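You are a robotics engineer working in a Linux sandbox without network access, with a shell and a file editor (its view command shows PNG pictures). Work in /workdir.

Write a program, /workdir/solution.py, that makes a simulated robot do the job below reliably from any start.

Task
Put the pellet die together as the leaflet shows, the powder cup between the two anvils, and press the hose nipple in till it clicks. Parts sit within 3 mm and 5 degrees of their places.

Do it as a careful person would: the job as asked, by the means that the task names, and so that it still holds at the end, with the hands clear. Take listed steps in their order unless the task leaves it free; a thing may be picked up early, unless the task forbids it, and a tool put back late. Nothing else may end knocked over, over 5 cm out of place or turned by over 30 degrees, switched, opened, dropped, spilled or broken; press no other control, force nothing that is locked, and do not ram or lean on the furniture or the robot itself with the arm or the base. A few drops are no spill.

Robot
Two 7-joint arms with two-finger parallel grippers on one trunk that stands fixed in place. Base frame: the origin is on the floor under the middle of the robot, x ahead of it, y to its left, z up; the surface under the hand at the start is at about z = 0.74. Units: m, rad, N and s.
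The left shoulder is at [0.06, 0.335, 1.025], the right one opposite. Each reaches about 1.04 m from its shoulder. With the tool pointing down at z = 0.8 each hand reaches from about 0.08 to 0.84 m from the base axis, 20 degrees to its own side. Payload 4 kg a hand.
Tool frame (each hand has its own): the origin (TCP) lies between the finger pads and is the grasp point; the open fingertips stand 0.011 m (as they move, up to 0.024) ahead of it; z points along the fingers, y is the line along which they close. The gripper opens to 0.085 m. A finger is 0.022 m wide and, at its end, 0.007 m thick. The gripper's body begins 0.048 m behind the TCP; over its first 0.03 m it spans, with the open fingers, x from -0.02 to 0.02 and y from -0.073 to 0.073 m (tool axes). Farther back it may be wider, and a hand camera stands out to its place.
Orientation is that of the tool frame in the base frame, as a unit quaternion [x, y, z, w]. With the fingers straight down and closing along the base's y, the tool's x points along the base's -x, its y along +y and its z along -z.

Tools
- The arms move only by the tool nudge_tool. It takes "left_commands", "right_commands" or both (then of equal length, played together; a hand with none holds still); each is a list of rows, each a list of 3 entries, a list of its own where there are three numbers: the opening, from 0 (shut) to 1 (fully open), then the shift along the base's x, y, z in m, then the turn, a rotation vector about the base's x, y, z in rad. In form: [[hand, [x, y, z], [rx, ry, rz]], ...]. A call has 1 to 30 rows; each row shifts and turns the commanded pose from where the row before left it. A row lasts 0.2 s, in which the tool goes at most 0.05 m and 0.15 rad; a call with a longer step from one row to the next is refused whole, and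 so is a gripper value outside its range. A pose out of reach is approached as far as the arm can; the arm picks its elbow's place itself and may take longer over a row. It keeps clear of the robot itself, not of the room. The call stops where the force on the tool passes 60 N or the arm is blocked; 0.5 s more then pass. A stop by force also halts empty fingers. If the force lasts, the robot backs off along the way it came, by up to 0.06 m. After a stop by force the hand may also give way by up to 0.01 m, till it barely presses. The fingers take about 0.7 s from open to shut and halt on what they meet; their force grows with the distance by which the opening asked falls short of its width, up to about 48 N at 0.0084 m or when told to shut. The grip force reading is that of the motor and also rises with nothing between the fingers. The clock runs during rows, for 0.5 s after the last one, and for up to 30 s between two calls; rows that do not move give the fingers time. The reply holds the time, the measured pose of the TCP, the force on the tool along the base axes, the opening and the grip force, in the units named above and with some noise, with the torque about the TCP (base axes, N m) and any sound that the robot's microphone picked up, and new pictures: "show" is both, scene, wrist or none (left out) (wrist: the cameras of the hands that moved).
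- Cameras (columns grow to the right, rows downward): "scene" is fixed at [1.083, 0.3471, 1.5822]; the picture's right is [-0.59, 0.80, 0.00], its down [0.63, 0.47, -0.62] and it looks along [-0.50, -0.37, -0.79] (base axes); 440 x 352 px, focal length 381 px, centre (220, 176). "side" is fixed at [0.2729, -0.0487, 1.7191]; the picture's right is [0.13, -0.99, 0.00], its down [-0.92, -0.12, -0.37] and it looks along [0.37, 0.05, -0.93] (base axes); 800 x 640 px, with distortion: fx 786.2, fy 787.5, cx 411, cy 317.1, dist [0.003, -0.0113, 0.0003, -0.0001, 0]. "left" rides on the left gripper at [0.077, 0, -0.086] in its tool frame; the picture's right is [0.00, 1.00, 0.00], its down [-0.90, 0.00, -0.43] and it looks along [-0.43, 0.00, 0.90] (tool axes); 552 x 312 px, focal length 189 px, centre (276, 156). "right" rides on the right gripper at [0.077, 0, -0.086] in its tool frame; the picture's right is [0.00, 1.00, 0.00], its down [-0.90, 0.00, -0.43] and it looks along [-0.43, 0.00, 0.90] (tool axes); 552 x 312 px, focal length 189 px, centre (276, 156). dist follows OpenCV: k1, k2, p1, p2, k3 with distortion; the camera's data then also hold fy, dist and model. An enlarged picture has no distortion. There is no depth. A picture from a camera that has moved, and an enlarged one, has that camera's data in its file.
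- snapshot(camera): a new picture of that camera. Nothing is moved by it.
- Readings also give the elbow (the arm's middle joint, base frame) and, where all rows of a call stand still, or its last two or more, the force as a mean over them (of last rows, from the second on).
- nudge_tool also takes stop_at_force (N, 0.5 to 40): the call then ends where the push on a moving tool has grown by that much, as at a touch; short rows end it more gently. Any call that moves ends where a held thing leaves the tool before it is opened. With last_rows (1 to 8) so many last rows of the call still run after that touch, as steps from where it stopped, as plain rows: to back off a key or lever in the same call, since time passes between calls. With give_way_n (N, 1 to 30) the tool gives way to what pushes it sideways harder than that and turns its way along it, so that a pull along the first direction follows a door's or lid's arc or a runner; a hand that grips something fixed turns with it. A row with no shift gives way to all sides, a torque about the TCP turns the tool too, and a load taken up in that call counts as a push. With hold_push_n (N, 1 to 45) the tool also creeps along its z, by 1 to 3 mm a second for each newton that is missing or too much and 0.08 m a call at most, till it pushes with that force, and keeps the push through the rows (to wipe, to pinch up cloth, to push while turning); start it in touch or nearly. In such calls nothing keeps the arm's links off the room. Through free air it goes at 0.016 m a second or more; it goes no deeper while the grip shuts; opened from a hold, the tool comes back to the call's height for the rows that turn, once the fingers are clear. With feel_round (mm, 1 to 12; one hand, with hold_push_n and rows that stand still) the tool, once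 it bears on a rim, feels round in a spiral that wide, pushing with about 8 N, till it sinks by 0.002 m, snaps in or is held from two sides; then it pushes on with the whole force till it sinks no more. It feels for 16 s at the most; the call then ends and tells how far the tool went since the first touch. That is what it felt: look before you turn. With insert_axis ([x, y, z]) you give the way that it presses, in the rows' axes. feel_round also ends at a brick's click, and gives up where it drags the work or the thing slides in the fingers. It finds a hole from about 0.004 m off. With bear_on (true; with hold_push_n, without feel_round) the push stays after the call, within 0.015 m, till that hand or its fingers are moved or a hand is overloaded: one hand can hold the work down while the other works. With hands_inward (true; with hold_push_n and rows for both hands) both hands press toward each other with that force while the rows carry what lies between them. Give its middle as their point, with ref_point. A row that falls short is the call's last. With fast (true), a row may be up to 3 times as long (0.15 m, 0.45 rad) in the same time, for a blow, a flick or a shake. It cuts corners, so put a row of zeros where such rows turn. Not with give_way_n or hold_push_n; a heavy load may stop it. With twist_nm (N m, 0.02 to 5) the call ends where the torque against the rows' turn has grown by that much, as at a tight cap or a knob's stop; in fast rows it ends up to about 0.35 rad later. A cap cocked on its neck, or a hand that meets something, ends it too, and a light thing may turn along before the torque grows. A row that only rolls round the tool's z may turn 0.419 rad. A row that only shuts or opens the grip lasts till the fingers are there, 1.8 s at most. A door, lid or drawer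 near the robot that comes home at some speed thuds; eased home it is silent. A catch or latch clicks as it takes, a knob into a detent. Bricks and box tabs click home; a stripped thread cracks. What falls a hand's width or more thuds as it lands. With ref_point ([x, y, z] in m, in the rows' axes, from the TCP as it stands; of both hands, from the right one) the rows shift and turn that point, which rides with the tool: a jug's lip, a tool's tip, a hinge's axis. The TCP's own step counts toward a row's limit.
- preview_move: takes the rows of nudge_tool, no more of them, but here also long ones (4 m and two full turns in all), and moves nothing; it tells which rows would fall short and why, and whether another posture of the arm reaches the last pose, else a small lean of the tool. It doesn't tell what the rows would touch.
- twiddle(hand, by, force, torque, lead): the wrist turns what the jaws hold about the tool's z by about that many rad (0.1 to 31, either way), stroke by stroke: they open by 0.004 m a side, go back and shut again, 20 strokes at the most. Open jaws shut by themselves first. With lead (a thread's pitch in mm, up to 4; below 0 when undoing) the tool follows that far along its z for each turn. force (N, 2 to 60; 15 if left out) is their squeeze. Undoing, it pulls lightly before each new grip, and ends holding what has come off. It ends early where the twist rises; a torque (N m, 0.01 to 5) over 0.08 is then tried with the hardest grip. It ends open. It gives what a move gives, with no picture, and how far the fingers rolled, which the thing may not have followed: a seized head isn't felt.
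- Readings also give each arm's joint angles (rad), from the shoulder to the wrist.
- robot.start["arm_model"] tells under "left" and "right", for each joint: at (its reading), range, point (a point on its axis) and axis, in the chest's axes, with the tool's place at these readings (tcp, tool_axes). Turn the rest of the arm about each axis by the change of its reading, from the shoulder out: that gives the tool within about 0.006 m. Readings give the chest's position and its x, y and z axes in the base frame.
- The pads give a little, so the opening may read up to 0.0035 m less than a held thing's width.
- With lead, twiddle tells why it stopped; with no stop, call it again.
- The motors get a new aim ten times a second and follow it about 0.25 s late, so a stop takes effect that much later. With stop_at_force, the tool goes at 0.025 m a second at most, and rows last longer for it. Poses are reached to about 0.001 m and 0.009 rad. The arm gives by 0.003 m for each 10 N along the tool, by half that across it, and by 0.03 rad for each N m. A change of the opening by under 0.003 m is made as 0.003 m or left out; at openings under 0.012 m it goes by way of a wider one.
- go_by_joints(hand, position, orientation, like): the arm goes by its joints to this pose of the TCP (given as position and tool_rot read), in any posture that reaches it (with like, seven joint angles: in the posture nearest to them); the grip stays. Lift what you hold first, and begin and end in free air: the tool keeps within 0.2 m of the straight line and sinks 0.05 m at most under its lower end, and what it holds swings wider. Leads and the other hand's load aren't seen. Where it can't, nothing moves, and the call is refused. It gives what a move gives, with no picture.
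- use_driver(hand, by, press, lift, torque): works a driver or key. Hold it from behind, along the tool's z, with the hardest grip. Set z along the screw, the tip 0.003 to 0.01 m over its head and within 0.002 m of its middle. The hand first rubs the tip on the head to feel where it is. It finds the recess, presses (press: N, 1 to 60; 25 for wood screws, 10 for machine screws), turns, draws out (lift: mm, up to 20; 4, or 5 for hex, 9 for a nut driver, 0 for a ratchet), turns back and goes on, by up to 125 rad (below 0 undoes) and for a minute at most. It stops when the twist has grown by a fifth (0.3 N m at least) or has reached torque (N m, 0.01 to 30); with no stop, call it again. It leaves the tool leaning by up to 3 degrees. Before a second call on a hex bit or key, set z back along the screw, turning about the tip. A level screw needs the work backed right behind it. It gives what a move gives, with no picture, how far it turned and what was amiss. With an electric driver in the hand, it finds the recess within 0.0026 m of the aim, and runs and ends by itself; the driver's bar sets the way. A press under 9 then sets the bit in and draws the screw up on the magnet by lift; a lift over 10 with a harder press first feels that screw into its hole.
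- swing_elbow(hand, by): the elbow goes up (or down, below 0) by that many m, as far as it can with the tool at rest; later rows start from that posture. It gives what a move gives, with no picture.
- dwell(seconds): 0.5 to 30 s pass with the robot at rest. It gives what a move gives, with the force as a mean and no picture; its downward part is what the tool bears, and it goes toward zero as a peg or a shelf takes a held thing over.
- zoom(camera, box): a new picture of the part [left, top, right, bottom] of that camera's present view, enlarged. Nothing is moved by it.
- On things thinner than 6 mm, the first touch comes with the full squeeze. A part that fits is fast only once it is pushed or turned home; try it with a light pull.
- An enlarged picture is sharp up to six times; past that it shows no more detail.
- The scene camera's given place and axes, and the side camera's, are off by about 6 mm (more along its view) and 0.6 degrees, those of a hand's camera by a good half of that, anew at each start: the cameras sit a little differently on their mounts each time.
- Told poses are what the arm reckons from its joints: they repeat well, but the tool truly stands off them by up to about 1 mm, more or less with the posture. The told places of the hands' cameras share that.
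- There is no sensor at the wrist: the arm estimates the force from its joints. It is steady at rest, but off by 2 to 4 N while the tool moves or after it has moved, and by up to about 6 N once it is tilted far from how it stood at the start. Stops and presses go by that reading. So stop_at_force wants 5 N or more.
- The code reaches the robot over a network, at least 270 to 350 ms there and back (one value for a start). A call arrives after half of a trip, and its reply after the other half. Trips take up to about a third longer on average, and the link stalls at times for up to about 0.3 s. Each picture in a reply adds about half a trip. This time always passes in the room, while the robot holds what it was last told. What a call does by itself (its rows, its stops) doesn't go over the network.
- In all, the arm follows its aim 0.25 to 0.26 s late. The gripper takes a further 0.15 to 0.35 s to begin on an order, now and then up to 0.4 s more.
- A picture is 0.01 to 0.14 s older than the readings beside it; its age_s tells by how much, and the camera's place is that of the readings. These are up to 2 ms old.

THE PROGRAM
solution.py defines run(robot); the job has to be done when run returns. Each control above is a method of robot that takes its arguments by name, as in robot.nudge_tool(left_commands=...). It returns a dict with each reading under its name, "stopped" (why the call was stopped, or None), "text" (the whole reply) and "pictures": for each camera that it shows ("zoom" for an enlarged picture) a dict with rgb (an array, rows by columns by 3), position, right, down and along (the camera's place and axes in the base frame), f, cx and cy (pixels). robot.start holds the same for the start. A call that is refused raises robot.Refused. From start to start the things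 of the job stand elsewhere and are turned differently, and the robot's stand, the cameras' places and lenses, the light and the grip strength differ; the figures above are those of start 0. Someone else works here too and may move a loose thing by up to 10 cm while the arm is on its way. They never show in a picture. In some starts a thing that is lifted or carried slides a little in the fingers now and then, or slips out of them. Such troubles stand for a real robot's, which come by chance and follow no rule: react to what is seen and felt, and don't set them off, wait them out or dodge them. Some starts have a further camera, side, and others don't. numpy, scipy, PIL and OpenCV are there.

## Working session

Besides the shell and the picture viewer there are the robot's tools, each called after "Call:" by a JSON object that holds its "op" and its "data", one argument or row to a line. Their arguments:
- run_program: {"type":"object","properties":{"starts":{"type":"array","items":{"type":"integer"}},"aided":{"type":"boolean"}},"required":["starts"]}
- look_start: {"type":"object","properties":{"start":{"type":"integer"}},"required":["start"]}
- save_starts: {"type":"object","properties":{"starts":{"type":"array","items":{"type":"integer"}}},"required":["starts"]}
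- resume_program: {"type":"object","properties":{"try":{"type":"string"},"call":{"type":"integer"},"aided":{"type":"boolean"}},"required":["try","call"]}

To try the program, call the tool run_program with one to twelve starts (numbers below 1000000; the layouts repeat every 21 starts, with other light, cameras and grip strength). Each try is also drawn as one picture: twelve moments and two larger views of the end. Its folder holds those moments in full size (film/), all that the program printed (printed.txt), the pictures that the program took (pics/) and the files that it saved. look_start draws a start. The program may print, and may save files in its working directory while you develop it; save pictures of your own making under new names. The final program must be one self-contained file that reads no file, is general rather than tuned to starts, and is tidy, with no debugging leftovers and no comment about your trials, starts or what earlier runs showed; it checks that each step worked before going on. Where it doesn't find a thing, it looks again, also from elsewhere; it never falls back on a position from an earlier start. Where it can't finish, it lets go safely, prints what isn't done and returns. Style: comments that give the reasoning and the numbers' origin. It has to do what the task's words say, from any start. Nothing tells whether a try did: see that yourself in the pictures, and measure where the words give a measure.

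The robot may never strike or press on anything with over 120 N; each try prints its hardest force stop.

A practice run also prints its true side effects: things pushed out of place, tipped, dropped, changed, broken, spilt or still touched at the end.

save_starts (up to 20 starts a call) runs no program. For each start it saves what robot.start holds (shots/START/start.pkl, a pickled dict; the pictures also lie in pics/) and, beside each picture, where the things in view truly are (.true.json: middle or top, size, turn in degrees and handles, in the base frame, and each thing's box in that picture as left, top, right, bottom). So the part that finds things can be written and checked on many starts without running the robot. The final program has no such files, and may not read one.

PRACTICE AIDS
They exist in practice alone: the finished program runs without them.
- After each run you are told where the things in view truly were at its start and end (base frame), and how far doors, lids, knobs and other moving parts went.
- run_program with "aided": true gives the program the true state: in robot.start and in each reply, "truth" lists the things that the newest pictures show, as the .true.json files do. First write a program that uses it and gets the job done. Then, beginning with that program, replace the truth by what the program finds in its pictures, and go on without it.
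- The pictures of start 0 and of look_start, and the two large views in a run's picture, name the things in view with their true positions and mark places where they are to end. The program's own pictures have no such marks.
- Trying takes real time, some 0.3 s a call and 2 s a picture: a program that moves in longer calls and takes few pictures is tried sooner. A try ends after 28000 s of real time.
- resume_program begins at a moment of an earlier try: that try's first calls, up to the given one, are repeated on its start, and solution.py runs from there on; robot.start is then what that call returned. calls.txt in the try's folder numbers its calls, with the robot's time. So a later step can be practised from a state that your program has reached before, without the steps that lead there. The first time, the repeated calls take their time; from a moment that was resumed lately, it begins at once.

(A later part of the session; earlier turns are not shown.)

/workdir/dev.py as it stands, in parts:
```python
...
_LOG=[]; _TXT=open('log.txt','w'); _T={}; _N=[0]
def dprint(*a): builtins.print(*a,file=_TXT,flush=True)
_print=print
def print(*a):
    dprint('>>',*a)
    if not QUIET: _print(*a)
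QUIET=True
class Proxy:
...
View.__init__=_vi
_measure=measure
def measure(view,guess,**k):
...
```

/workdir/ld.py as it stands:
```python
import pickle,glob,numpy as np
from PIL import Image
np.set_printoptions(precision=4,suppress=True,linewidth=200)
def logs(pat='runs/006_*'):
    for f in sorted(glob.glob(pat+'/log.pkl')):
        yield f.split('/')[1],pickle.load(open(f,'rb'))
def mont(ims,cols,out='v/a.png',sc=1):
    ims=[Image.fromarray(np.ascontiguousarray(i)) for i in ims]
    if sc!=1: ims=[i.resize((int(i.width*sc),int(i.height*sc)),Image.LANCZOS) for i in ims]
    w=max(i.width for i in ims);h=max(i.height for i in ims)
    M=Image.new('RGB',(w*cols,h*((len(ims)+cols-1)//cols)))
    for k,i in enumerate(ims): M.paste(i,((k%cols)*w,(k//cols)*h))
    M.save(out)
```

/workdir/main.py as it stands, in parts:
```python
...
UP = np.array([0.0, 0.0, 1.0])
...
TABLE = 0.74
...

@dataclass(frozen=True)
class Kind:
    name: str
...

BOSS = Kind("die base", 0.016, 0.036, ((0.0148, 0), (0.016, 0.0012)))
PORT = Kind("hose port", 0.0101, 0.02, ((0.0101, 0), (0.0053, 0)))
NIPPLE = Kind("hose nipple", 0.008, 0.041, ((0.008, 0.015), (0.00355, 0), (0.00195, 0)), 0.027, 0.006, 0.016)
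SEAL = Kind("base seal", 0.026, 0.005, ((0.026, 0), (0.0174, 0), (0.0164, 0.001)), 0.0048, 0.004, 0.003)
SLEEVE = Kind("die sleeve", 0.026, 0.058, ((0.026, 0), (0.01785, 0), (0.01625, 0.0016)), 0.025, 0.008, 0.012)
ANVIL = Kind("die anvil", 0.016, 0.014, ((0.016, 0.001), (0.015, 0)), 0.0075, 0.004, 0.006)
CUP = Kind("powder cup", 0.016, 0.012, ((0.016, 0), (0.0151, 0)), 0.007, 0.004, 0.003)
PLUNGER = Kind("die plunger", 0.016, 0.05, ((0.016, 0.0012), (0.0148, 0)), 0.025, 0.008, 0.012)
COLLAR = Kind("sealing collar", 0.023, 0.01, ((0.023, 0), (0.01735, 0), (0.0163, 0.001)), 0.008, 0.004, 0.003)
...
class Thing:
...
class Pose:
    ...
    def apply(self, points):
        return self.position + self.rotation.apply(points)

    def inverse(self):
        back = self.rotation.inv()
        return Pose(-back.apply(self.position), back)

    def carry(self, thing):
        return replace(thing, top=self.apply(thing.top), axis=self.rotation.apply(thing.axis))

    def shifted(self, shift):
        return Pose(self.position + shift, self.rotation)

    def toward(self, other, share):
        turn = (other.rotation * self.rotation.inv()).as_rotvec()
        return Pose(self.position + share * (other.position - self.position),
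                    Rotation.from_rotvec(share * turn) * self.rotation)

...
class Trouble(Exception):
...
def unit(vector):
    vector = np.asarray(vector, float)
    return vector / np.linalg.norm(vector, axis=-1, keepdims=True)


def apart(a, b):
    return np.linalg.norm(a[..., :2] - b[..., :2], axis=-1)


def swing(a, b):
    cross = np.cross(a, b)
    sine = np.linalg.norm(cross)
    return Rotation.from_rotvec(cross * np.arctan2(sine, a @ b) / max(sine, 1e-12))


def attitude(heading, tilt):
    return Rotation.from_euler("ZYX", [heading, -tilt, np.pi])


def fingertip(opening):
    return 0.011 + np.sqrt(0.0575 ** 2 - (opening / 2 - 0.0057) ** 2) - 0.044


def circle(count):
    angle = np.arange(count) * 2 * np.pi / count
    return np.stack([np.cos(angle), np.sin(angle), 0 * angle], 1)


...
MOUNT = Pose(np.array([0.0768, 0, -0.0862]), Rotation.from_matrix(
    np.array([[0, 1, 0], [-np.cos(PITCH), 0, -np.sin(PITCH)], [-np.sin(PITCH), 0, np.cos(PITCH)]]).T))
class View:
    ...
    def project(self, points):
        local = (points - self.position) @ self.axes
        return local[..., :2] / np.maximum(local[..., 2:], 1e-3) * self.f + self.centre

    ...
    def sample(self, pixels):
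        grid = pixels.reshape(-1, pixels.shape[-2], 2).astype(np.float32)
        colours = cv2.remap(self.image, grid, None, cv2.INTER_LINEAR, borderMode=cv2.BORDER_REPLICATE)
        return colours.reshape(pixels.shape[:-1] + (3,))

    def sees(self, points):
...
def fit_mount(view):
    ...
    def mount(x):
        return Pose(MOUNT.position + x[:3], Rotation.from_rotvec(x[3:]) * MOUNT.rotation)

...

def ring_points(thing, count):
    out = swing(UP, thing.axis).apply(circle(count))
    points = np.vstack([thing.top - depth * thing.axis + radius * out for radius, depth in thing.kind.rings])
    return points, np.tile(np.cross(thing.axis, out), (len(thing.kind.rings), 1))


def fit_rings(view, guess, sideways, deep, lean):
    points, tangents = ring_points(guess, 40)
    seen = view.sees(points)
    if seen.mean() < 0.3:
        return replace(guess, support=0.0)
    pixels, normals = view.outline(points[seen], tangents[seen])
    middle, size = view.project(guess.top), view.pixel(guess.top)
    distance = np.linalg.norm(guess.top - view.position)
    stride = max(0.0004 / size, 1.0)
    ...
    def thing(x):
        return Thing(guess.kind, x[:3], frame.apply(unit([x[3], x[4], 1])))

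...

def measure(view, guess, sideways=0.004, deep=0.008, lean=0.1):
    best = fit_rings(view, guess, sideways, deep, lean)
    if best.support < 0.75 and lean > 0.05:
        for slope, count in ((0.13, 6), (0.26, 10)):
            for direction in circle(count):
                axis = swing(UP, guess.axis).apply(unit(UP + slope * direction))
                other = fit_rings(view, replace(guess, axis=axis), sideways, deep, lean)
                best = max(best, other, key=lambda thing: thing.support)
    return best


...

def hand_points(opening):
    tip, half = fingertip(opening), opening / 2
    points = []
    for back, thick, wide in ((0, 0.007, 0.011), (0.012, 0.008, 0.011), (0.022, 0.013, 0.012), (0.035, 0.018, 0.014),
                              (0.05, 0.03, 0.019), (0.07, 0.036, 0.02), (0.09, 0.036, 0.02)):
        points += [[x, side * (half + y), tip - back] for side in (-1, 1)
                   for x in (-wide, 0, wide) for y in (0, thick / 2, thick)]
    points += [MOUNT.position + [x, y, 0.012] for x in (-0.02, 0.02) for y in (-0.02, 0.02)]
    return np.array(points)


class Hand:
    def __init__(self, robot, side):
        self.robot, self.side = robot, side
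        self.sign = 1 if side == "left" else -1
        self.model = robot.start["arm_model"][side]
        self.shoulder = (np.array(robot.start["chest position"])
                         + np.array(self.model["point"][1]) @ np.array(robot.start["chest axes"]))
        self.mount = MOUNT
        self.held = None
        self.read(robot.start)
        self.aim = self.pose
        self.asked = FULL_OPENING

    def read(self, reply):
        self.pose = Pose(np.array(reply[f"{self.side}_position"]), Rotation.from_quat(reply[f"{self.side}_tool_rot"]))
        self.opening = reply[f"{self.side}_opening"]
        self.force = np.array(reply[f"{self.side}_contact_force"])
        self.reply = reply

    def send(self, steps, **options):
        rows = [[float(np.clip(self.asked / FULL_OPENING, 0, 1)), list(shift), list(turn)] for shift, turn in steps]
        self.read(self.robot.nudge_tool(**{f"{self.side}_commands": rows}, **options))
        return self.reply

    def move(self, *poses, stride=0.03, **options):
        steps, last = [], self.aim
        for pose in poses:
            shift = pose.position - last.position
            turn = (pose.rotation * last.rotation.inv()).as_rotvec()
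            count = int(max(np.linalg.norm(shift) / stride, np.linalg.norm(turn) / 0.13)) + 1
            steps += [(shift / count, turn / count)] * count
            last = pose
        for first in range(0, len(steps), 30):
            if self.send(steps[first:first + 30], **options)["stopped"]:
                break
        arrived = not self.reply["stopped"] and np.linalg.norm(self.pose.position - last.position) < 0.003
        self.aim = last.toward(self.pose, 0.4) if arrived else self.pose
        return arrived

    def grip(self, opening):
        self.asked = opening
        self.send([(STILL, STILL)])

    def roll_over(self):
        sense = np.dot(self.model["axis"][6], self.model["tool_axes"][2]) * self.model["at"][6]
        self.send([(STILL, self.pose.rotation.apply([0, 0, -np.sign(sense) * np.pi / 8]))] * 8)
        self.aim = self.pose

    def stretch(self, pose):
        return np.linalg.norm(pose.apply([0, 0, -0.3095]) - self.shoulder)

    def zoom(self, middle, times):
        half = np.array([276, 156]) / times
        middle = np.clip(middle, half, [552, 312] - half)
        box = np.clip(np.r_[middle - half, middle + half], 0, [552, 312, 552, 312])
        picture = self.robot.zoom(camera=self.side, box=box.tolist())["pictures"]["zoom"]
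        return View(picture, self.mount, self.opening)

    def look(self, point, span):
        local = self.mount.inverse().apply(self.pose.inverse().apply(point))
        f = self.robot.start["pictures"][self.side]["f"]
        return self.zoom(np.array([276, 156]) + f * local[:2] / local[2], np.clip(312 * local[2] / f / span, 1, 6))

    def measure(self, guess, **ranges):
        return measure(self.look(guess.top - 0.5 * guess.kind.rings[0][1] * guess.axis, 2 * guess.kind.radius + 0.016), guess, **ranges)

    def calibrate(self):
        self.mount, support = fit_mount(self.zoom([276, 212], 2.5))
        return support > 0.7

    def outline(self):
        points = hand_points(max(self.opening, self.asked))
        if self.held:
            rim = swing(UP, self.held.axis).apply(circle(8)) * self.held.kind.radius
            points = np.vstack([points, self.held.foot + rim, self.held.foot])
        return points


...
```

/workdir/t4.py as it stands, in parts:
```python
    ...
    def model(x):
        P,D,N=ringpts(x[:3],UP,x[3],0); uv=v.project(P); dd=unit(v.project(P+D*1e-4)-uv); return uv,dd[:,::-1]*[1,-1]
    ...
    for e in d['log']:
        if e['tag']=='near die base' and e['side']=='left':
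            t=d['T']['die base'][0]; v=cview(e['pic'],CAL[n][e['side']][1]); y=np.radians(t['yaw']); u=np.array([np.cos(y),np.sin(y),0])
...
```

View /workdir/v/a.png

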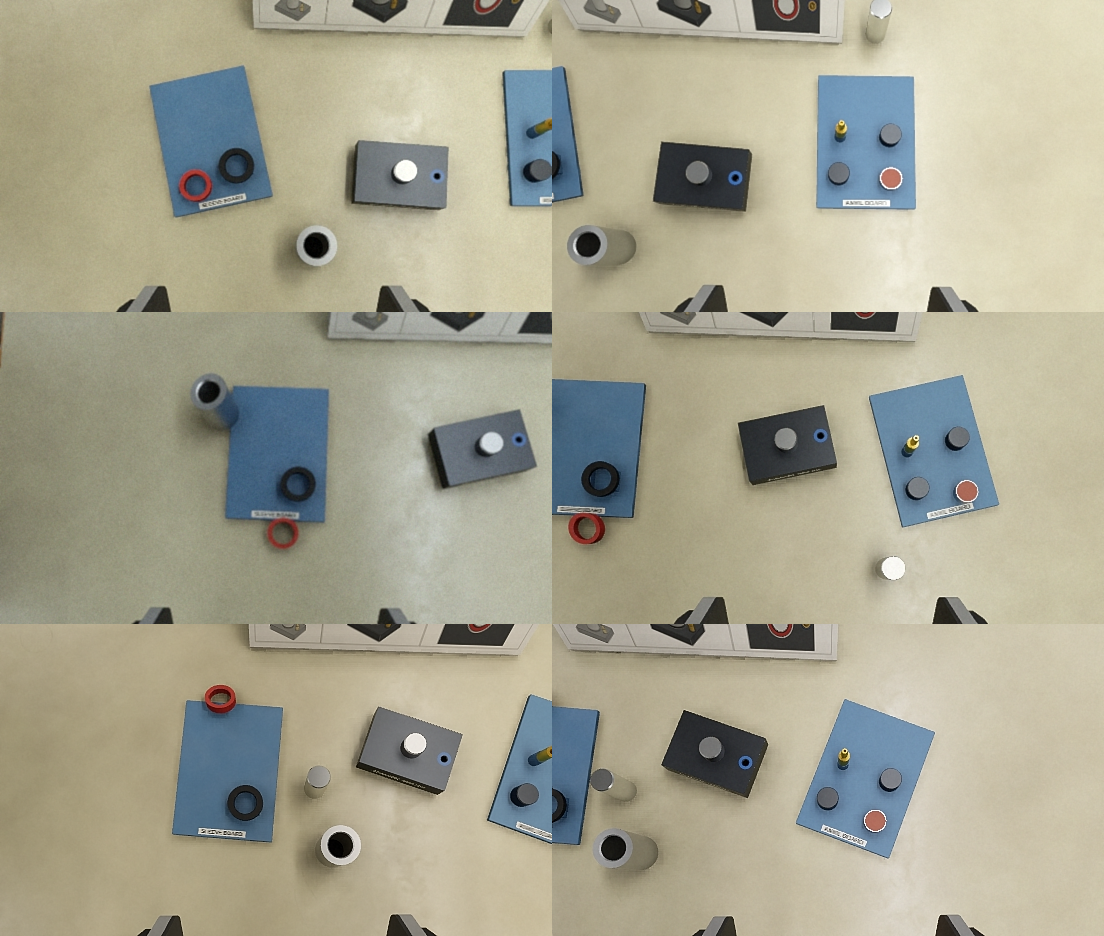

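```bash
cd /workdir && cat > t5.py <<'EOF'
from ld import *
from main import *
import time
LV={'boss':(BOSS,.036,.008),'port':(PORT,.022,.0078),'nipple':(NIPPLE,.051,.0055),'seal':(SEAL,.019,.0215),'sleeve':(SLEEVE,.061,.022),'anvil':(ANVIL,.02,.008),'cup':(CUP,.018,.008),'plunger':(PLUNGER,.053,.008),'collar':(COLLAR,.013,.02)}
def spot(view,kind,level):
    depth=kind.rings[0][1]
    x,y=np.mgrid[-0.12:0.45:0.001,-0.4:0.4:0.001]
    plane=np.dstack([x+view.position[0],y+view.position[1],0*x+level-depth])
    flat=view.sample(view.project(plane))
    dx,dy=np.gradient(flat,axis=(0,1))
    grain=((dx+1j*dy)**2).sum(2)
    grain/=np.abs(grain)+2.0**2
    u,v=np.mgrid[-30:31,-30:31]
    ker=sum(np.exp(-(np.hypot(u,v)-1000*r)**2)*np.exp(2j*np.arctan2(v,u)) for r,d in kind.rings if abs(d-depth)<.003)
    ker/=np.abs(ker).sum()
    sc=cv2.filter2D(grain.real,-1,ker.real)+cv2.filter2D(grain.imag,-1,ker.imag)
    pk=(sc==cv2.dilate(sc,np.ones((15,15))))&(sc>0.2)
    o=np.argsort(-sc[pk])
    return plane[pk][o]+depth*UP,sc[pk][o]
def col(view,top,kind,face):
    c=np.median(view.sample(view.project(top-kind.rings[0][1]*UP+face*circle(24))[None])[0],0)
    m=c.max()+30
    return np.array([c[0]-c[1],c[1]-c[2],c[2]-c[0]])/m,c.max()
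if __name__=='__main__':
  res={k:[] for k in LV}
  for n,d in logs():
    T=d['T']; mounts={}
    for e in d['log']:
        if e['tag']=='fingers': mounts[e['side']]=fit_mount(View(e['pic'],MOUNT,e['open']))[0]
        if e['tag']=='survey':
            v=View(e['pic'],mounts[e['side']],e['open'])
            for k,(kind,lv,face) in LV.items():
                b=T['die base'][0]; y=np.radians(b['yaw'])
                if k=='port': tr=[np.array([b['centre'][0]+.051*np.cos(y),b['centre'][1]+.051*np.sin(y),.762])]
                else: tr=[np.array([*t['centre'][:2],t['foot_top_z'][1]]) for nn,l in T.items() if kind.name in nn for t in l]
                P,S=spot(v,kind,TABLE+lv)
                for t in tr:
                    if abs(t[1]-v.position[1])>.27 or not v.sees(t[None])[0]: continue
                    dd=apart(P,t); i=dd.argmin(); c,m=col(v,P[i],kind,face)
                    res[k].append([int(n[-2:]),i,S[i],dd[i]*1e3,*c,m])
  for k,r in res.items():
    r=np.array(r); print(k,len(r),'rank',r[:,1].astype(int),'\n   score',r[:,2].min().round(2),np.median(r[:,2]).round(2),'err',r[:,3].max().round(1),'col min',r[:,4:].min(0).round(2),'max',r[:,4:].max(0).round(2))
EOF
time python3 t5.py
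cat > t6.py <<'EOF'
from ld import *
from main import *
for rings in [((0.0148,0),(0.016,0.0012)),((0.01455,0),(0.01575,0.0012)),((0.0145,0),(0.01575,0.0012)),((0.0144,0),(0.0158,0.0014)),((0.0143,0),(0.0158,0.0015)),((0.0145,0),(0.016,0.0015)),((0.0144,0),(0.016,0.0016)),((0.0146,0),(0.016,0.0014))]:
    K=replace(BOSS,rings=rings); R=[]
    for n,d in logs():
        T=d['T']; mounts={}
        for e in d['log']:
            if e['tag']=='fingers': mounts[e['side']]=fit_mount(View(e['pic'],MOUNT,e['open']))[0]
            if e['tag']=='near die base':
                b=T['die base'][0]; t=np.array([*b['centre'][:2],.776])
                r=measure(View(e['pic'],mounts[e['side']],e['open']),Thing(K,t,UP),lean=.01)
                R.append([*((r.top-t)*1e3),r.support])
    R=np.array(R); print(rings,R.mean(0).round(2),R.std(0).round(2),R[:,3].min())
EOF
python3 t6.py
```

```text
boss 18 rank [1 2 0 3 0 3 0 0 0 0 0 1 1 0 0 0 0 0] 
   score 0.93 0.97 err 4.6 col min [-0.04 -0.03 -0.09 88.78] max [  0.03   0.07   0.06 254.65]
port 18 rank [0 0 0 0 0 0 0 0 0 0 0 0 0 0 0 0 0 0] 
   score 0.94 0.98 err 5.1 col min [ -0.21  -0.29   0.22 112.95] max [ -0.08  -0.14   0.49 179.69]
nipple 10 rank [2 1 1 1 3 1 1 1 1 2] 
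   score 0.64 0.77 err 4.4 col min [  0.07   0.27  -0.53 122.65] max [  0.14   0.4   -0.38 206.78]
seal 10 rank [1 0 1 0 0 0 0 1 0 0] 
   score 0.88 0.91 err 2.6 col min [-0.04 -0.04 -0.07 26.85] max [ 0.03  0.05  0.08 43.66]
sleeve 12 rank [0 0 0 0 2 0 0 0 0 0 0 1] 
   score 0.74 0.9 err 4.8 col min [-0.04 -0.04 -0.08 71.83] max [  0.03   0.08   0.08 234.28]
anvil 20 rank [3 4 5 6 5 6 3 4 5 3 2 3 2 5 4 6 5 4 5 6] 
   score 0.85 0.87 err 4.5 col min [-0.04 -0.07 -0.03 83.12] max [  0.02   0.02   0.11 145.44]
cup 10 rank [0 1 2 0 1 0 1 1 0 0] 
   score 0.93 0.95 err 5.7 col min [  0.31   0.06  -0.47 153.72] max [  0.36   0.11  -0.37 196.99]
plunger 13 rank [4 2 3 1 4 3 3 5 4 3 3 3 5] 
   score 0.74 0.89 err 4.2 col min [-0.03 -0.   -0.1  60.28] max [  0.03   0.08   0.03 254.69]
collar 10 rank [0 0 0 0 0 0 0 0 0 0] 
   score 0.88 0.96 err 4.2 col min [  0.45   0.02  -0.61 124.65] max [  0.55   0.07  -0.5  173.97]
((0.0148, 0), (0.016, 0.0012)) [-0.27  0.47 -1.19  0.7 ] [0.72 0.6  1.41 0.09] 0.5052083333333334
((0.01455, 0), (0.01575, 0.0012)) [0.06 0.48 1.58 0.71] [0.71 0.58 1.45 0.1 ] 0.515625
((0.0145, 0), (0.01575, 0.0012)) [0.08 0.45 1.85 0.73] [0.71 0.58 1.39 0.11] 0.4427083333333333
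((0.0144, 0), (0.0158, 0.0014)) [0.09 0.38 2.28 0.78] [0.71 0.57 1.3  0.11] 0.4947916666666667
((0.0143, 0), (0.0158, 0.0015)) [0.17 0.34 3.16 0.79] [0.72 0.57 0.79 0.09] 0.6302083333333334
((0.0145, 0), (0.016, 0.0015)) [-0.11  0.34  0.86  0.79] [0.73 0.57 0.83 0.09] 0.6197916666666666
((0.0144, 0), (0.016, 0.0016)) [-0.04  0.32  1.51  0.8 ] [0.73 0.56 0.77 0.09] 0.6302083333333334
((0.0146, 0), (0.016, 0.0014)) [-0.19  0.37 -0.02  0.77] [0.72 0.57 1.29 0.1 ] 0.4895833333333333
real	0m15.148s
user	0m14.443s
sys	0m0.741s
```

```bash
cd /workdir && cp main.py main_old.py && python3 - <<'EOF'
src=open('main_old.py').read()
def part(a,b): return src[src.index(a):src.index(b)]
head='''import re
from dataclasses import dataclass, field, replace

import cv2
import numpy as np
from scipy.spatial.transform import Rotation

UP = np.array([0.0, 0.0, 1.0])
STILL = [0.0, 0.0, 0.0]
TABLE = 0.74
BOARD = 0.006
FULL_OPENING = 0.085


@dataclass(frozen=True)
class Kind:
    name: str
    radius: float
    height: float
    rings: tuple
    colour: str
    face: float
    depth: float = 0.0
    squeeze: float = 0.0


BOSS = Kind("die base", 0.016, 0.036, ((0.01455, 0), (0.016, 0.0015)), "grey", 0.008)
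PORT = Kind("hose port", 0.0101, 0.022, ((0.0101, 0), (0.0053, 0)), "blue", 0.0078)
NIPPLE = Kind("hose nipple", 0.008, 0.041, ((0.008, 0.015), (0.00355, 0), (0.00195, 0)), "brass", 0.0055, 0.026, 0.016)
SEAL = Kind("base seal", 0.026, 0.005, ((0.026, 0), (0.0174, 0), (0.0164, 0.001)), "grey", 0.0215, 0.0048, 0.007)
SLEEVE = Kind("die sleeve", 0.026, 0.058, ((0.026, 0), (0.01785, 0), (0.01625, 0.0016)), "grey", 0.022, 0.025, 0.012)
ANVIL = Kind("die anvil", 0.016, 0.014, ((0.016, 0.001), (0.015, 0)), "grey", 0.008, 0.0072, 0.006)
CUP = Kind("powder cup", 0.016, 0.012, ((0.016, 0), (0.0151, 0)), "red", 0.008, 0.0064, 0.0035)
PLUNGER = Kind("die plunger", 0.016, 0.05, ((0.016, 0.0012), (0.0148, 0)), "grey", 0.008, 0.025, 0.012)
COLLAR = Kind("sealing collar", 0.023, 0.01, ((0.023, 0), (0.01735, 0), (0.0163, 0.001)), "red", 0.02, 0.0075, 0.005)


@dataclass(frozen=True)
class Place:
    kind: Kind
    level: float
    guide: "Place" = None


ON_BOSS, ON_PORT = Place(BOSS, 0.014), Place(PORT, 0.0)
NIPPLE_STEP = Place(NIPPLE, 0.031, ON_PORT)
SLEEVE_STEP = Place(SLEEVE, 0.063, ON_BOSS)
PLUNGER_STEP = Place(PLUNGER, 0.104, SLEEVE_STEP)
STEPS = [NIPPLE_STEP, Place(SEAL, 0.005, ON_BOSS), SLEEVE_STEP,
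         Place(ANVIL, 0.028, SLEEVE_STEP), Place(CUP, 0.040, SLEEVE_STEP), Place(ANVIL, 0.054, SLEEVE_STEP),
         PLUNGER_STEP, Place(COLLAR, 0.073, PLUNGER_STEP)]
PORT_OFFSET = 0.051


@dataclass(eq=False)
class Thing:
    kind: Kind
    top: np.ndarray
    axis: np.ndarray
    support: float = 0.0
    squash: np.ndarray = field(default_factory=lambda: np.zeros(3))

    @property
    def foot(self):
        return self.top - self.axis * self.kind.height

    @property
    def lean(self):
        return np.degrees(np.arccos(min(self.axis[2], 1.0)))

    def raised(self, height):
        return replace(self, top=self.top + height * UP)


'''
pose=part('@dataclass(frozen=True)\nclass Pose','def ring_points').replace(
"return replace(thing, top=self.apply(thing.top), axis=self.rotation.apply(thing.axis))",
"turn = self.rotation.apply\n        return replace(thing, top=self.apply(thing.top), axis=turn(thing.axis), squash=turn(thing.squash))")
rings='''def ring_points(thing, count):
    out = swing(UP, thing.axis).apply(circle(count))
    along = np.cross(thing.axis, out)
    shape = np.eye(3) - np.outer(thing.squash, thing.squash) / max(np.linalg.norm(thing.squash), 1e-9)
    points = np.vstack([thing.top - depth * thing.axis + radius * out @ shape for radius, depth in thing.kind.rings])
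    return points, np.tile(along @ shape, (len(thing.kind.rings), 1))


'''+part('def fit_rings','def measure(view').replace("return Thing(guess.kind, x[:3], frame.apply(unit([x[3], x[4], 1])))","return replace(guess, top=x[:3], axis=frame.apply(unit([x[3], x[4], 1])))")
rest='''def colour_fits(view, thing):
    kind = thing.kind
    face = thing.top - kind.rings[0][1] * thing.axis + kind.face * swing(UP, thing.axis).apply(circle(24))
    red, green, blue = colour = np.median(view.sample(view.project(face)[None])[0], axis=0)
    shares = {"red": red - green - 0.0, "brass": green - blue, "blue": blue - red, "grey": 0.18 * (colour.max() + 30)}
    return max(shares, key=shares.get) == kind.colour


def measure(view, guess, sideways=0.005, deep=0.01, lean=0.1):
    best = fit_rings(view, guess, sideways, deep, lean)
    if best.support < 0.75 and lean > 0.05:
        for slope, count in ((0.13, 6), (0.26, 10)):
            for direction in circle(count):
                axis = swing(UP, guess.axis).apply(unit(UP + slope * direction))
                other = fit_rings(view, replace(guess, axis=axis), sideways, deep, lean)
                best = max(best, other, key=lambda thing: thing.support)
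    return best if best.support > 0.55 and colour_fits(view, best) else None


def candidates(view, kind, level):
    depth = kind.rings[0][1]
    x, y = np.mgrid[-0.12:0.45:0.001, -0.35:0.35:0.001]
    plane = np.dstack([x + view.position[0], y + view.position[1], np.full_like(x, level - depth)])
    along_x, along_y = np.gradient(view.sample(view.project(plane)), axis=(0, 1))
    grain = ((along_x + 1j * along_y) ** 2).sum(2)
    grain /= np.abs(grain) + 4
    u, v = np.mgrid[-30:31, -30:31]
    pattern = sum(np.exp(2j * np.arctan2(v, u) - (np.hypot(u, v) - 1000 * radius) ** 2)
                  for radius, below in kind.rings if abs(below - depth) < 0.003)
    pattern /= np.abs(pattern).sum()
    score = cv2.filter2D(grain.real, -1, pattern.real) + cv2.filter2D(grain.imag, -1, pattern.imag)
    peaks = (score == cv2.dilate(score, np.ones((15, 15)))) & (score > 0.45)
    things = [Thing(kind, point + depth * UP, UP) for point in plane[peaks][np.argsort(-score[peaks])]]
    return [thing for thing in things if view.sees(thing.top[None])[0] and colour_fits(view, thing)]


# ---------------------------------------------------------------- hands

'''+part('def hand_points','class Hand')+'''class Hand:
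    def __init__(self, robot, side, sounds):
        self.robot, self.side, self.sounds = robot, side, sounds
        self.sign = 1 if side == "left" else -1
        self.model = robot.start["arm_model"][side]
        self.shoulder = (np.array(robot.start["chest position"])
                         + np.array(self.model["point"][1]) @ np.array(robot.start["chest axes"]))
        self.mount = MOUNT
        self.held = self.origin = None
        self.heading, self.tilt = 0.0, np.radians(25)
        self.read(robot.start)
        self.aim = self.pose
        self.asked = FULL_OPENING

    def read(self, reply):
        self.pose = Pose(np.array(reply[f"{self.side}_position"]), Rotation.from_quat(reply[f"{self.side}_tool_rot"]))
        self.opening = reply[f"{self.side}_opening"]

    def send(self, steps, **options):
        rows = [[float(np.clip(self.asked / FULL_OPENING, 0, 1)), list(shift), list(turn)] for shift, turn in steps]
        reply = self.robot.nudge_tool(**{f"{self.side}_commands": rows}, **options)
        self.read(reply)
        self.sounds += re.findall(r"\\w+", " ".join(re.findall(r"heard:(.*)", reply["text"])))
        return reply["stopped"]

    def move(self, *poses, stride=0.03, **options):
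        steps, last = [], self.aim
        for pose in poses:
            shift = pose.position - last.position
            turn = (pose.rotation * last.rotation.inv()).as_rotvec()
            count = int(max(np.linalg.norm(shift) / stride, np.linalg.norm(turn) / 0.13)) + 1
            steps += [(shift / count, turn / count)] * count
            last = pose
        stopped = any(self.send(steps[first:first + 30], **options) for first in range(0, len(steps), 30))
        miss = np.linalg.norm(self.pose.position - last.position)
        self.aim = self.pose if stopped else last.toward(self.pose, 0.4 if miss < 0.003 else 0)
        return not stopped and miss < 0.006

    def settle(self, pose):
        for _ in range(3):
            if apart(self.pose.position, pose.position) > 0.0004:
                self.move(pose)

    def lower(self, pose, force=7):
        self.move(pose, stride=0.003, stop_at_force=force)
        return self.pose.position[2] - pose.position[2]

    def push(self, force, **options):
        self.send([(STILL, STILL)] * 10, hold_push_n=force, insert_axis=[0, 0, -1], **options)
        self.aim = self.pose

    def grip(self, opening):
        self.asked = opening
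        self.send([(STILL, STILL)])

    def roll_over(self):
        sense = np.dot(self.model["axis"][6], self.model["tool_axes"][2]) * self.model["at"][6]
        self.send([(STILL, self.pose.rotation.apply([0, 0, -np.sign(sense) * np.pi / 8]))] * 8)
        self.aim = self.pose

    def stretch(self, pose):
        return np.linalg.norm(pose.apply([0, 0, -0.3095]) - self.shoulder)

    def zoom(self, middle, times):
        half = np.array([276, 156]) / times
        middle = np.clip(middle, half, [552, 312] - half)
        box = np.clip(np.r_[middle - half, middle + half], 0, [552, 312, 552, 312])
        picture = self.robot.zoom(camera=self.side, box=box.tolist())["pictures"]["zoom"]
        return View(picture, self.mount, self.opening)

    def look(self, thing, margin=0.01):
        local = self.mount.inverse().apply(self.pose.inverse().apply(thing.top - 0.5 * thing.kind.rings[0][1] * UP))
        f = self.robot.start["pictures"][self.side]["f"]
        times = np.clip(156 * local[2] / f / (thing.kind.radius + margin), 1, 6)
        return self.zoom(np.array([276, 156]) + f * local[:2] / local[2], times)

    def measure(self, guess, **ranges):
        return measure(self.look(guess), guess, **ranges)

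    def calibrate(self):
        self.mount, support = fit_mount(self.zoom([276, 212], 2.5))
        return support > 0.7

    def check_hold(self):
        kind = self.held.kind
        if kind is SEAL:
            self.held.squash = np.array([0, 1 - self.opening / (2 * kind.radius), 0])
        view = self.look(self.pose.carry(self.held))
        seen = measure(view, view.tool.carry(self.held), lean=0.02 if kind is SEAL else 0.1)
        if not (seen if kind is SEAL else self.opening > 2 * kind.radius - 0.0016):
            self.held = None
            raise Trouble(f"the {kind.name} has left the fingers")
        if seen:
            self.held = view.tool.inverse().carry(seen)

    def let_go(self):
        self.grip(2 * self.held.kind.radius + 0.008)
        self.held = None

    def outline(self):
        points = hand_points(min(self.opening, self.asked))
        if self.held:
            rim = swing(UP, self.held.axis).apply(circle(8)) * self.held.kind.radius
            points = np.vstack([points, self.held.foot + rim])
        return points


def grasp_pose(thing, heading, tilt):
    kind, frame = thing.kind, swing(UP, thing.axis)
    rotation = frame * attitude(heading, tilt)
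    corner = thing.top - frame.apply([0.005 * np.cos(heading), 0.005 * np.sin(heading), kind.depth])
    return Pose(corner - rotation.apply([-0.011, 0, fingertip(2 * kind.radius)]), rotation)


def best_heading(hand, thing, tilt, others, room):
    bearing = np.arctan2(*(thing.top - hand.shoulder)[1::-1])
    points = hand_points(2 * thing.kind.radius + room)
    options = []
    for off in np.radians(np.arange(-70, 71, 7)):
        pose = grasp_pose(thing, bearing + off, tilt)
        placed = pose.apply(points)
        clear = min([np.maximum(apart(placed, other.top) - other.kind.radius, placed[:, 2] - other.top[2]).min()
                     for other in others], default=1)
        stretch = max(hand.stretch(pose), hand.stretch(pose.shifted((0.88 - pose.position[2]) * UP)))
        cost = off ** 2 + 2 * (max(0.008 - clear, 0) / 0.004) ** 2 + (max(stretch - 0.70, 0) / 0.01) ** 2
        options.append((cost, bearing + off))
    return min(options)


# ---------------------------------------------------------------- the job

STATIONS = [(0.51, 0.25), (0.51, -0.2), (0.56, 0.08), (0.40, -0.25), (0.40, 0.25), (0.58, -0.36), (0.58, 0.42),
            (0.33, -0.1)]


class Job:
    def __init__(self, robot):
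        self.sounds = []
        self.hands = [Hand(robot, "left", self.sounds), Hand(robot, "right", self.sounds)]
        self.hand = self.hands[0]
        self.loose = []
        self.done = []
        self.centre = self.port = None

    def seat(self, place):
        return Thing(place.kind, (self.port if place.kind in (PORT, NIPPLE) else self.centre) + place.level * UP, UP)

    @property
    def clicked(self):
        return [sound for sound in self.sounds if sound in ("snap", "click", "pop")][-1:] in (["snap"], ["click"])

    # ---- getting about

    def headroom(self, pose):
        tallest = max([TABLE + BOARD + SLEEVE.height] + [self.seat(step).top[2] for step in self.done if self.centre is not None])
        return max(tallest + 0.014 - pose.apply(self.hand.outline())[:, 2].min(), 0.0)

    def travel(self, goal):
        start = self.hand.aim
        height = max(pose.position[2] + self.headroom(pose) for pose in (start, goal))
        way = [pose.shifted((height - pose.position[2]) * UP) for pose in (start, goal)] + [goal]
        if not self.headroom(start):
            way = way[1:]
        if not self.hand.move(*way):
            raise Trouble(f"the {self.hand.side} hand was held up on its way")

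    def park(self):
        rest = Pose(np.array([0.48, 0.33 * self.hand.sign, 0.98]), attitude(0, np.radians(25)))
        if apart(self.hand.pose.position, rest.position) > 0.02:
            self.travel(rest)

    def use(self, hand):
        if hand is not self.hand:
            self.park()
            self.hand = hand

    def look_over(self, thing):
        hand = self.hand
        rotation = attitude(hand.heading, hand.tilt)
        pose = Pose(thing.top + 0.15 * UP - rotation.apply(hand.mount.position), rotation)
        if hand.held:
            gap = (thing.top - pose.apply(hand.held.foot)) @ pose.forward - thing.kind.radius - hand.held.kind.radius
            pose = pose.shifted(min(gap - 0.008, 0) * pose.forward)
        pose = pose.shifted(max(thing.top[2] + 0.014 - pose.apply(hand.outline())[:, 2].min(), 0) * UP)
        self.travel(pose.shifted(self.headroom(pose) * UP))

    # ---- finding things

    def view_from(self, x, y):
        if not self.hand.held:
            self.use(self.hands[y < 0])
            self.hand.asked = FULL_OPENING
        self.travel(Pose(np.array([x, y, 1.06]), attitude(0, np.radians(31))))
        return self.hand.zoom([276, 101], 1.53)

    def search(self, view, kind, lowest, highest, known=()):
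        tries = 0
        for guess in candidates(view, kind, min(lowest + 0.012, (lowest + highest) / 2)):
            ray = unit(guess.top - view.position)
            if any(np.linalg.norm(np.cross(other.top - view.position, ray)) < other.kind.radius for other in known):
                continue
            if abs(guess.top[1] - view.position[1]) > 0.3 or (tries := tries + 1) > 6:
                continue
            seen = self.hand.measure(guess, deep=0.018)
            if seen and seen.support > 0.65 and lowest < seen.top[2] < highest:
                yield seen

    def spot_die(self, view):
        beside = NIPPLE_STEP if self.done else ON_PORT
        middle = next((step for step in (PLUNGER_STEP, SLEEVE_STEP) if step in self.done), ON_BOSS)

        def search(place):
            level = TABLE + PORT.height + place.level
            return self.search(view, place.kind, level - 0.008, level + 0.008)

        for port in search(beside):
            for centre in search(middle):
                if abs(apart(port.top, centre.top) - PORT_OFFSET) < 0.005:
                    self.port, self.centre = ((thing.top + (TABLE + PORT.height - thing.top[2]) / (thing.top - view.position)[2] * 0) for thing in (port, centre))
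                    self.port[2] = self.centre[2] = TABLE + PORT.height
                    return True
        return False

    def find_die(self):
        for x, y in [(0.51, 0.1 * self.hand.sign), (0.44, 0.02 * self.hand.sign), (0.57, 0.18 * self.hand.sign)]:
            if self.spot_die(self.view_from(x, y)):
                return
        raise Trouble("the die base is not to be seen")

    def survey(self, needed):
        wanted = [step.kind for step in STEPS if step not in self.done]

        def missing(kind):
            return wanted.count(kind) - sum(thing.kind is kind for thing in self.loose)

        self.loose = []
        for number, station in enumerate(STATIONS):
            if number >= 2 and not missing(needed):
                break
            view = self.view_from(*station)
            if self.centre is None and not self.spot_die(view):
                self.find_die()
                view = self.view_from(*station)
            for kind in (SLEEVE, SEAL, COLLAR, CUP, NIPPLE, PLUNGER, ANVIL):
                if missing(kind):
                    known = self.loose + [self.seat(place) for place in [ON_BOSS] + self.done]
                    lowest = TABLE + kind.height - 0.006
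                    for thing in self.search(view, kind, lowest, lowest + 0.034, known):
                        self.loose.append(thing)
                        if not missing(kind):
                            break
        if missing(needed):
            raise Trouble(f"the {needed.name} is not to be seen")

    # ---- the steps

    def beside_seat(self, step):
        return self.loose + ([self.seat(NIPPLE_STEP)] if self.done else [self.seat(ON_BOSS)])

    def release_seat(self, step):
        seat = self.seat(step)
        mouth = self.seat(step.guide).top[2]
        if step.kind in (ANVIL, CUP):
            return seat.raised(mouth + step.kind.depth - seat.top[2])
        if step.kind is SEAL:
            return seat.raised(mouth + 0.004 - seat.top[2])
        return seat

    def plan(self, thing, step):
        others = [other for other in self.loose if other is not thing]
        others += [self.seat(place) for place in [ON_BOSS] + self.done]
        along = unit(self.port - self.centre)
        plate = replace(PORT, radius=0.05)
        others += [Thing(plate, self.centre + reach * along, UP) for reach in (-0.02, 0.01, 0.04)]
        options = []
        for hand in self.hands:
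            for tilt in np.radians(np.arange(16, 45, 4)):
                pick, heading = best_heading(hand, thing, tilt, others, 0.012)
                place, _ = best_heading(hand, self.release_seat(step), tilt, self.beside_seat(step), 0.008)
                options.append((pick + place + 6 * tilt, hand, heading, tilt))
        _, hand, heading, tilt = min(options, key=lambda option: option[0])
        self.use(hand)
        hand.heading, hand.tilt = heading, tilt

    def pick(self, step):
        kind = step.kind
        if not any(thing.kind is kind for thing in self.loose):
            self.survey(kind)
        thing = next(thing for thing in self.loose if thing.kind is kind)
        self.plan(thing, step)
        hand = self.hand
        hand.asked = 2 * kind.radius + 0.012
        loose, self.loose = self.loose, []
        loose.remove(thing)

        def aim_at(guess):
            seen = hand.measure(guess, sideways=0.006, deep=0.012)
            if not seen:
                raise Trouble(f"the {kind.name} is no longer where it was")
            seen.axis = seen.axis if seen.lean > 3 else UP
            return seen, grasp_pose(seen, hand.heading, hand.tilt)

        self.look_over(thing)
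        thing, grasp = aim_at(thing)
        self.travel(grasp.shifted((kind.depth + 0.008) * thing.axis))
        thing, grasp = aim_at(thing)
        if hand.lower(grasp, force=8) > kind.depth / 2:
            raise Trouble(f"the fingers met something beside the {kind.name}")
        hand.grip(max(2 * kind.radius - kind.squeeze, 0))
        hand.held, hand.origin = hand.pose.inverse().carry(thing), hand.pose
        hand.move(hand.aim.shifted(0.022 * UP), stride=0.008)
        hand.check_hold()
        self.loose = loose

    def placing_pose(self, seat):
        hand = self.hand
        rotation = attitude(hand.heading, hand.tilt)
        rotation = swing(rotation.apply(hand.held.axis), UP) * rotation
        return Pose(seat.top - rotation.apply(hand.held.top), rotation)

    def face_die(self, step):
        hand = self.hand
        _, hand.heading = best_heading(hand, self.release_seat(step), hand.tilt, self.beside_seat(step), 0.008)

    def insert(self, step):
        hand, kind = self.hand, step.kind
        guide = self.seat(step.guide)
        self.face_die(step)
        self.look_over(guide)
        hand.check_hold()
        seen = hand.measure(guide, sideways=0.006, deep=0.006, lean=0.01)
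        if not seen:
            self.find_die()
            raise Trouble("the die base has been moved")
        self.centre, self.port = self.centre + seen.top - guide.top, self.port + seen.top - guide.top
        seat = self.release_seat(step)
        entry = seen.top[2] - seat.foot[2]
        above = seat.raised(entry + 0.004)
        self.travel(self.placing_pose(above))
        hand.check_hold()
        hand.settle(self.placing_pose(above))
        self.peek()

        def short():
            hand.check_hold()
            return hand.pose.carry(hand.held).top[2] - seat.top[2]

        if kind is SEAL:
            hand.lower(self.placing_pose(seat))
        else:
            hand.lower(self.placing_pose(seat.raised(-0.006)))
            if short() > 0.0025:
                hand.push(8, feel_round=3)
                if short() > 0.0025:
                    raise Trouble(f"the {kind.name} does not go in")
        self.peek()
        hand.let_go()
        self.peek()
        hand.move(hand.aim.shifted((entry + 0.025) * UP), stride=0.01)

    def press(self, point, opening, forces):
        hand = self.hand
        hand.asked = opening
        rotation = attitude(hand.heading, hand.tilt)
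        pose = Pose(point - rotation.apply([0, 0, fingertip(opening)]), rotation)
        self.travel(pose.shifted(0.008 * UP))
        hand.settle(pose.shifted(0.008 * UP))
        hand.lower(pose.shifted(-0.005 * UP), force=6)
        for force in forces:
            if not self.clicked:
                hand.push(force, give_way_n=3)
        hand.move(hand.aim.shifted(0.035 * UP), stride=0.01)
        hand.asked = 0.05

    def confirm(self, step):
        hand, kind, seat = self.hand, step.kind, self.seat(step)
        for _ in range(3):
            self.look_over(seat.raised(max(step.guide.level - step.level, 0)))
            seen = hand.measure(seat, deep=0.006)
            self.peek()
            if not seen:
                return False
            if kind is NIPPLE and not self.clicked:
                self.press(seen.top, 0, (18, 24, 30, 36, 42))
            else:
                return np.linalg.norm(seen.top - seat.top) < 0.003 and seen.lean < 4
        return False

    def fit(self, step):
        for _ in range(6):
            try:
                if not self.hand.held:
                    self.pick(step)
                self.insert(step)
                if not self.confirm(step):
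                    print("NOT CONFIRMED", step.kind.name)
                self.done.append(step)
                return
            except Trouble as trouble:
                print(f"Trying again: {trouble}.")
        raise Trouble(f"the {step.kind.name} could not be fitted")

    def peek(self):
        pass

    def run(self):
        for hand, (x, y) in zip(self.hands, STATIONS):
            hand.roll_over()
            hand.move(Pose(np.array([x, y, 1.06]), attitude(0, np.radians(31))))
            if not hand.calibrate():
                print("NOT CALIBRATED")
        for step in STEPS:
            self.fit(step)
        self.park()


def run(robot):
    Job(robot).run()
'''
rest=rest.replace("""                    self.port, self.centre = ((thing.top + (TABLE + PORT.height - thing.top[2]) / (thing.top - view.position)[2] * 0) for thing in (port, centre))
                    self.port[2] = self.centre[2] = TABLE + PORT.height
""","""                    self.port, self.centre = (np.r_[thing.top[:2], TABLE + PORT.height] for thing in (port, centre))
""").replace("red - green - 0.0","red - green")
open('main.py','w').write(head+pose+rings+rest)
d=open('dev.py').read()
d=d[:d.index('_measure=measure')]+'''_measure=measure; _fit=fit_rings; _B=[None]
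def fit_rings(*a):
    r=_fit(*a)
    if _B[0] is None or r.support>_B[0].support: _B[0]=r
    return r
def measure(view,guess,**k):
    _B[0]=None
    res=_measure(view,guess,**k); r=res or _B[0]
    tr=[t for t in (view.truth or []) if guess.kind.name in t['name']]
    e=''
    if tr:
        t=min(tr,key=lambda t:np.linalg.norm(np.array(t['centre'])-r.top)); c=np.array(t['centre'])
        e=f"err {((r.top-r.axis*guess.kind.height/2-c)*1e3).round(1)} tt {t['tilt']}"
    import sys
    who=sys._getframe(1).f_code.co_name
    if who=='measure': who=sys._getframe(2).f_code.co_name
    dprint(f"  #{view.call} MEAS {who} {guess.kind.name.split()[-1]} {'ok' if res else 'NO'} sup {r.support:.2f} top {r.top} d {((r.top-guess.top)*1e3).round(1)} lean {r.lean:.1f}",e)
    _LOG.append(dict(tag='meas',who=who,ok=bool(res),call=view.call,args=view.args,kind=guess.kind.name,guess=(guess.top.copy(),guess.axis.copy(),guess.squash.copy()),k=k,res=(r.top.copy(),r.axis.copy(),r.support),truth=view.truth))
    return res
_cand=candidates
def candidates(view,kind,level):
    if not any(e['tag']=='wide' and e['call']==view.call for e in _LOG): _LOG.append(dict(tag='wide',call=view.call,args=view.args,truth=view.truth))
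    return _cand(view,kind,level)
_plan=Job.plan
def _pl(s,thing,step):
    _plan(s,thing,step); dprint('PLAN',step.kind.name,s.hand.side,np.degrees([s.hand.heading,s.hand.tilt]).round())
Job.plan=_pl
def _peek(s):
    dprint('  PEEK',_N[0],[(t['name'].split()[-1],t['centre'],t['tilt']) for t in _T.get('last',[]) if apart(np.array(t['centre']),s.centre)<.07 and t['name'].endswith(STEPS[len(s.done)].kind.name)])
Job.peek=_peek
_run=run
def run(robot):
    P=Proxy(robot)
    try: _run(P)
    except Exception:
        dprint(traceback.format_exc()); _print(traceback.format_exc()[-400:])
    pickle.dump(_LOG,open('log.pkl','wb'))
'''
d=d.replace("QUIET=True","QUIET=False")
open('dev.py','w').write(d)
EOF
cat main.py dev.py > solution.py && python3 -c "import solution" && rm -f log.txt
```

```text
(no output)
```

Call:
{"op": "run_program", "data": {
  "starts": [4,43,47],
  "aided": true
}}

```text
start 4: the program ran to its end; ended at 148 s after 94 calls; force stops 0; side effects: die nipple is still touched; picture: runs/014_start4/film.png
truly, at the start (base frame, m): die base middle [0.696, 0.068, 0.758], turned -105.0 degrees; base seal middle [0.709, 0.34, 0.756], turned -99.0 degrees; die sleeve middle [0.665, 0.216, 0.769], turned 144.0 degrees; sealing collar middle [0.686, 0.417, 0.751], turned 104.0 degrees; die anvil middle [0.705, -0.108, 0.753], turned -90.0 degrees; die anvil middle [0.765, -0.185, 0.753], turned -90.0 degrees; garnet powder cup middle [0.679, -0.179, 0.752], turned 103.0 degrees; die plunger middle [0.811, 0.048, 0.765], turned 121.0 degrees; hose nipple middle [0.765, -0.11, 0.77], turned -90.0 degrees
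truly, at the end (base frame, m): die base middle [0.696, 0.068, 0.758], turned -105.0 degrees; base seal middle [0.709, 0.34, 0.756], turned -99.0 degrees; die sleeve middle [0.665, 0.216, 0.769], turned 144.0 degrees; sealing collar middle [0.686, 0.417, 0.751], turned 104.0 degrees; die anvil middle [0.705, -0.108, 0.753], turned -90.0 degrees; die anvil middle [0.765, -0.185, 0.753], turned -90.0 degrees; garnet powder cup middle [0.679, -0.179, 0.752], turned 103.0 degrees; die plunger middle [0.811, 0.048, 0.765], turned 121.0 degrees; hose nipple middle [0.684, 0.02, 0.774], turned -78.0 degrees; anvil board middle [0.76, -0.15, 0.75], turned -90.0 degrees; sleeve board middle [0.766, 0.364, 0.747], turned -99.0 degrees; leaflet middle [1.036, 0.13, 0.873], turned -89.0 degrees
Trying again: the hose nipple does not go in.
Trying again: the hose nipple does not go in.
Trying again: the hose nipple does not go in.
Trying again: the hose nipple does not go in.
Trying again: the hose nipple does not go in.
Trying again: the hose nipple does not go in.
all last):
  File "solution.py", line 827, in run
    try: _run(P)
         ~~~~^^^
  File "solution.py", line 756, in run
    Job(robot).run()
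    ~~~~~~~~~~~~~~^^
  File "solution.py", line 751, in run
    self.fit(step)
    ~~~~~~~~^^^^^^
  File "solution.py", line 739, in fit
    raise Trouble(f"the {step.kind.name} could not be fitted")
<run_path>.Trouble: the hose nipple could not be fitted

start 43: the program ran to its end; ended at 132 s after 99 calls; force stops 0; side effects: die nipple is still touched; picture: runs/014_start43/film.png
truly, at the start (base frame, m): die base middle [0.71, -0.08, 0.758], turned -101.0 degrees; base seal middle [0.7, 0.171, 0.756], turned -77.0 degrees; die sleeve middle [0.827, 0.033, 0.769], turned -129.0 degrees; sealing collar middle [0.771, 0.322, 0.745], turned -11.0 degrees; die anvil middle [0.684, -0.262, 0.753], turned -87.0 degrees; die anvil middle [0.748, -0.336, 0.753], turned -87.0 degrees; garnet powder cup middle [0.681, -0.34, 0.752], turned -87.0 degrees; die plunger middle [0.831, -0.132, 0.765], turned -79.0 degrees; hose nipple middle [0.744, -0.261, 0.77], turned -87.0 degrees; anvil board middle [0.741, -0.301, 0.75], turned -87.0 degrees
truly, at the end (base frame, m): die base middle [0.71, -0.08, 0.758], turned -101.0 degrees; base seal middle [0.7, 0.171, 0.756], turned -77.0 degrees; die sleeve middle [0.827, 0.033, 0.769], turned -129.0 degrees; sealing collar middle [0.771, 0.322, 0.745], turned -11.0 degrees; die anvil middle [0.684, -0.262, 0.753], turned -87.0 degrees; die anvil middle [0.748, -0.336, 0.753], turned -87.0 degrees; garnet powder cup middle [0.681, -0.34, 0.752], turned -87.0 degrees; die plunger middle [0.831, -0.132, 0.765], turned -79.0 degrees; hose nipple middle [0.701, -0.129, 0.774], turned -74.0 degrees; anvil board middle [0.741, -0.301, 0.75], turned -87.0 degrees; leaflet middle [1.02, -0.03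, 0.873], turned -92.0 degrees; sleeve board middle [0.744, 0.214, 0.747], turned -77.0 degrees; resistor board middle [1.04, -0.245, 0.526], turned -90.0 degrees
Trying again: the hose nipple does not go in.
Trying again: the hose nipple does not go in.
Trying again: the hose nipple does not go in.
Trying again: the hose nipple does not go in.
Trying again: the hose nipple does not go in.
Trying again: the hose nipple does not go in.
all last):
  File "solution.py", line 827, in run
    try: _run(P)
         ~~~~^^^
  File "solution.py", line 756, in run
    Job(robot).run()
    ~~~~~~~~~~~~~~^^
  File "solution.py", line 751, in run
    self.fit(step)
    ~~~~~~~~^^^^^^
  File "solution.py", line 739, in fit
    raise Trouble(f"the {step.kind.name} could not be fitted")
<run_path>.Trouble: the hose nipple could not be fitted

start 47: the program ran to its end; ended at 137 s after 97 calls; force stops 0; side effects: die nipple is still touched; picture: runs/014_start47/film.png
truly, at the start (base frame, m): die base middle [0.712, -0.081, 0.758], turned -78.0 degrees; base seal middle [0.659, 0.191, 0.756], turned -92.0 degrees; die sleeve middle [0.774, 0.311, 0.773], turned 141.0 degrees; sealing collar middle [0.588, 0.213, 0.748], turned 164.0 degrees; die anvil middle [0.646, -0.272, 0.753], turned -77.0 degrees; die anvil middle [0.722, -0.333, 0.753], turned -77.0 degrees; garnet powder cup middle [0.642, -0.343, 0.752], turned 19.0 degrees; die plunger middle [0.529, -0.227, 0.765], turned 83.0 degrees; hose nipple middle [0.705, -0.26, 0.77], turned -77.0 degrees; anvil board middle [0.71, -0.3, 0.75], turned -77.0 degrees; sleeve board middle [0.713, 0.221, 0.747], turned -92.0 degrees
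truly, at the end (base frame, m): die base middle [0.711, -0.081, 0.758], turned -79.0 degrees; base seal middle [0.659, 0.191, 0.756], turned -92.0 degrees; die sleeve middle [0.774, 0.311, 0.773], turned 141.0 degrees; sealing collar middle [0.588, 0.213, 0.748], turned 164.0 degrees; die anvil middle [0.646, -0.272, 0.753], turned -77.0 degrees; die anvil middle [0.722, -0.333, 0.753], turned -77.0 degrees; garnet powder cup middle [0.642, -0.343, 0.752], turned 19.0 degrees; die plunger middle [0.529, -0.227, 0.765], turned 83.0 degrees; hose nipple middle [0.721, -0.131, 0.774], turned -69.0 degrees; anvil board middle [0.71, -0.3, 0.75], turned -77.0 degrees; leaflet middle [0.987, -0.071, 0.873], turned -92.0 degrees; sleeve board middle [0.713, 0.221, 0.747], turned -92.0 degrees
Trying again: the hose nipple does not go in.
Trying again: the hose nipple does not go in.
Trying again: the hose nipple does not go in.
Trying again: the hose nipple does not go in.
Trying again: the hose nipple does not go in.
Trying again: the hose nipple does not go in.
all last):
  File "solution.py", line 827, in run
    try: _run(P)
         ~~~~^^^
  File "solution.py", line 756, in run
    Job(robot).run()
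    ~~~~~~~~~~~~~~^^
  File "solution.py", line 751, in run
    self.fit(step)
    ~~~~~~~~^^^^^^
  File "solution.py", line 739, in fit
    raise Trouble(f"the {step.kind.name} could not be fitted")
<run_path>.Trouble: the hose nipple could not be fitted
```

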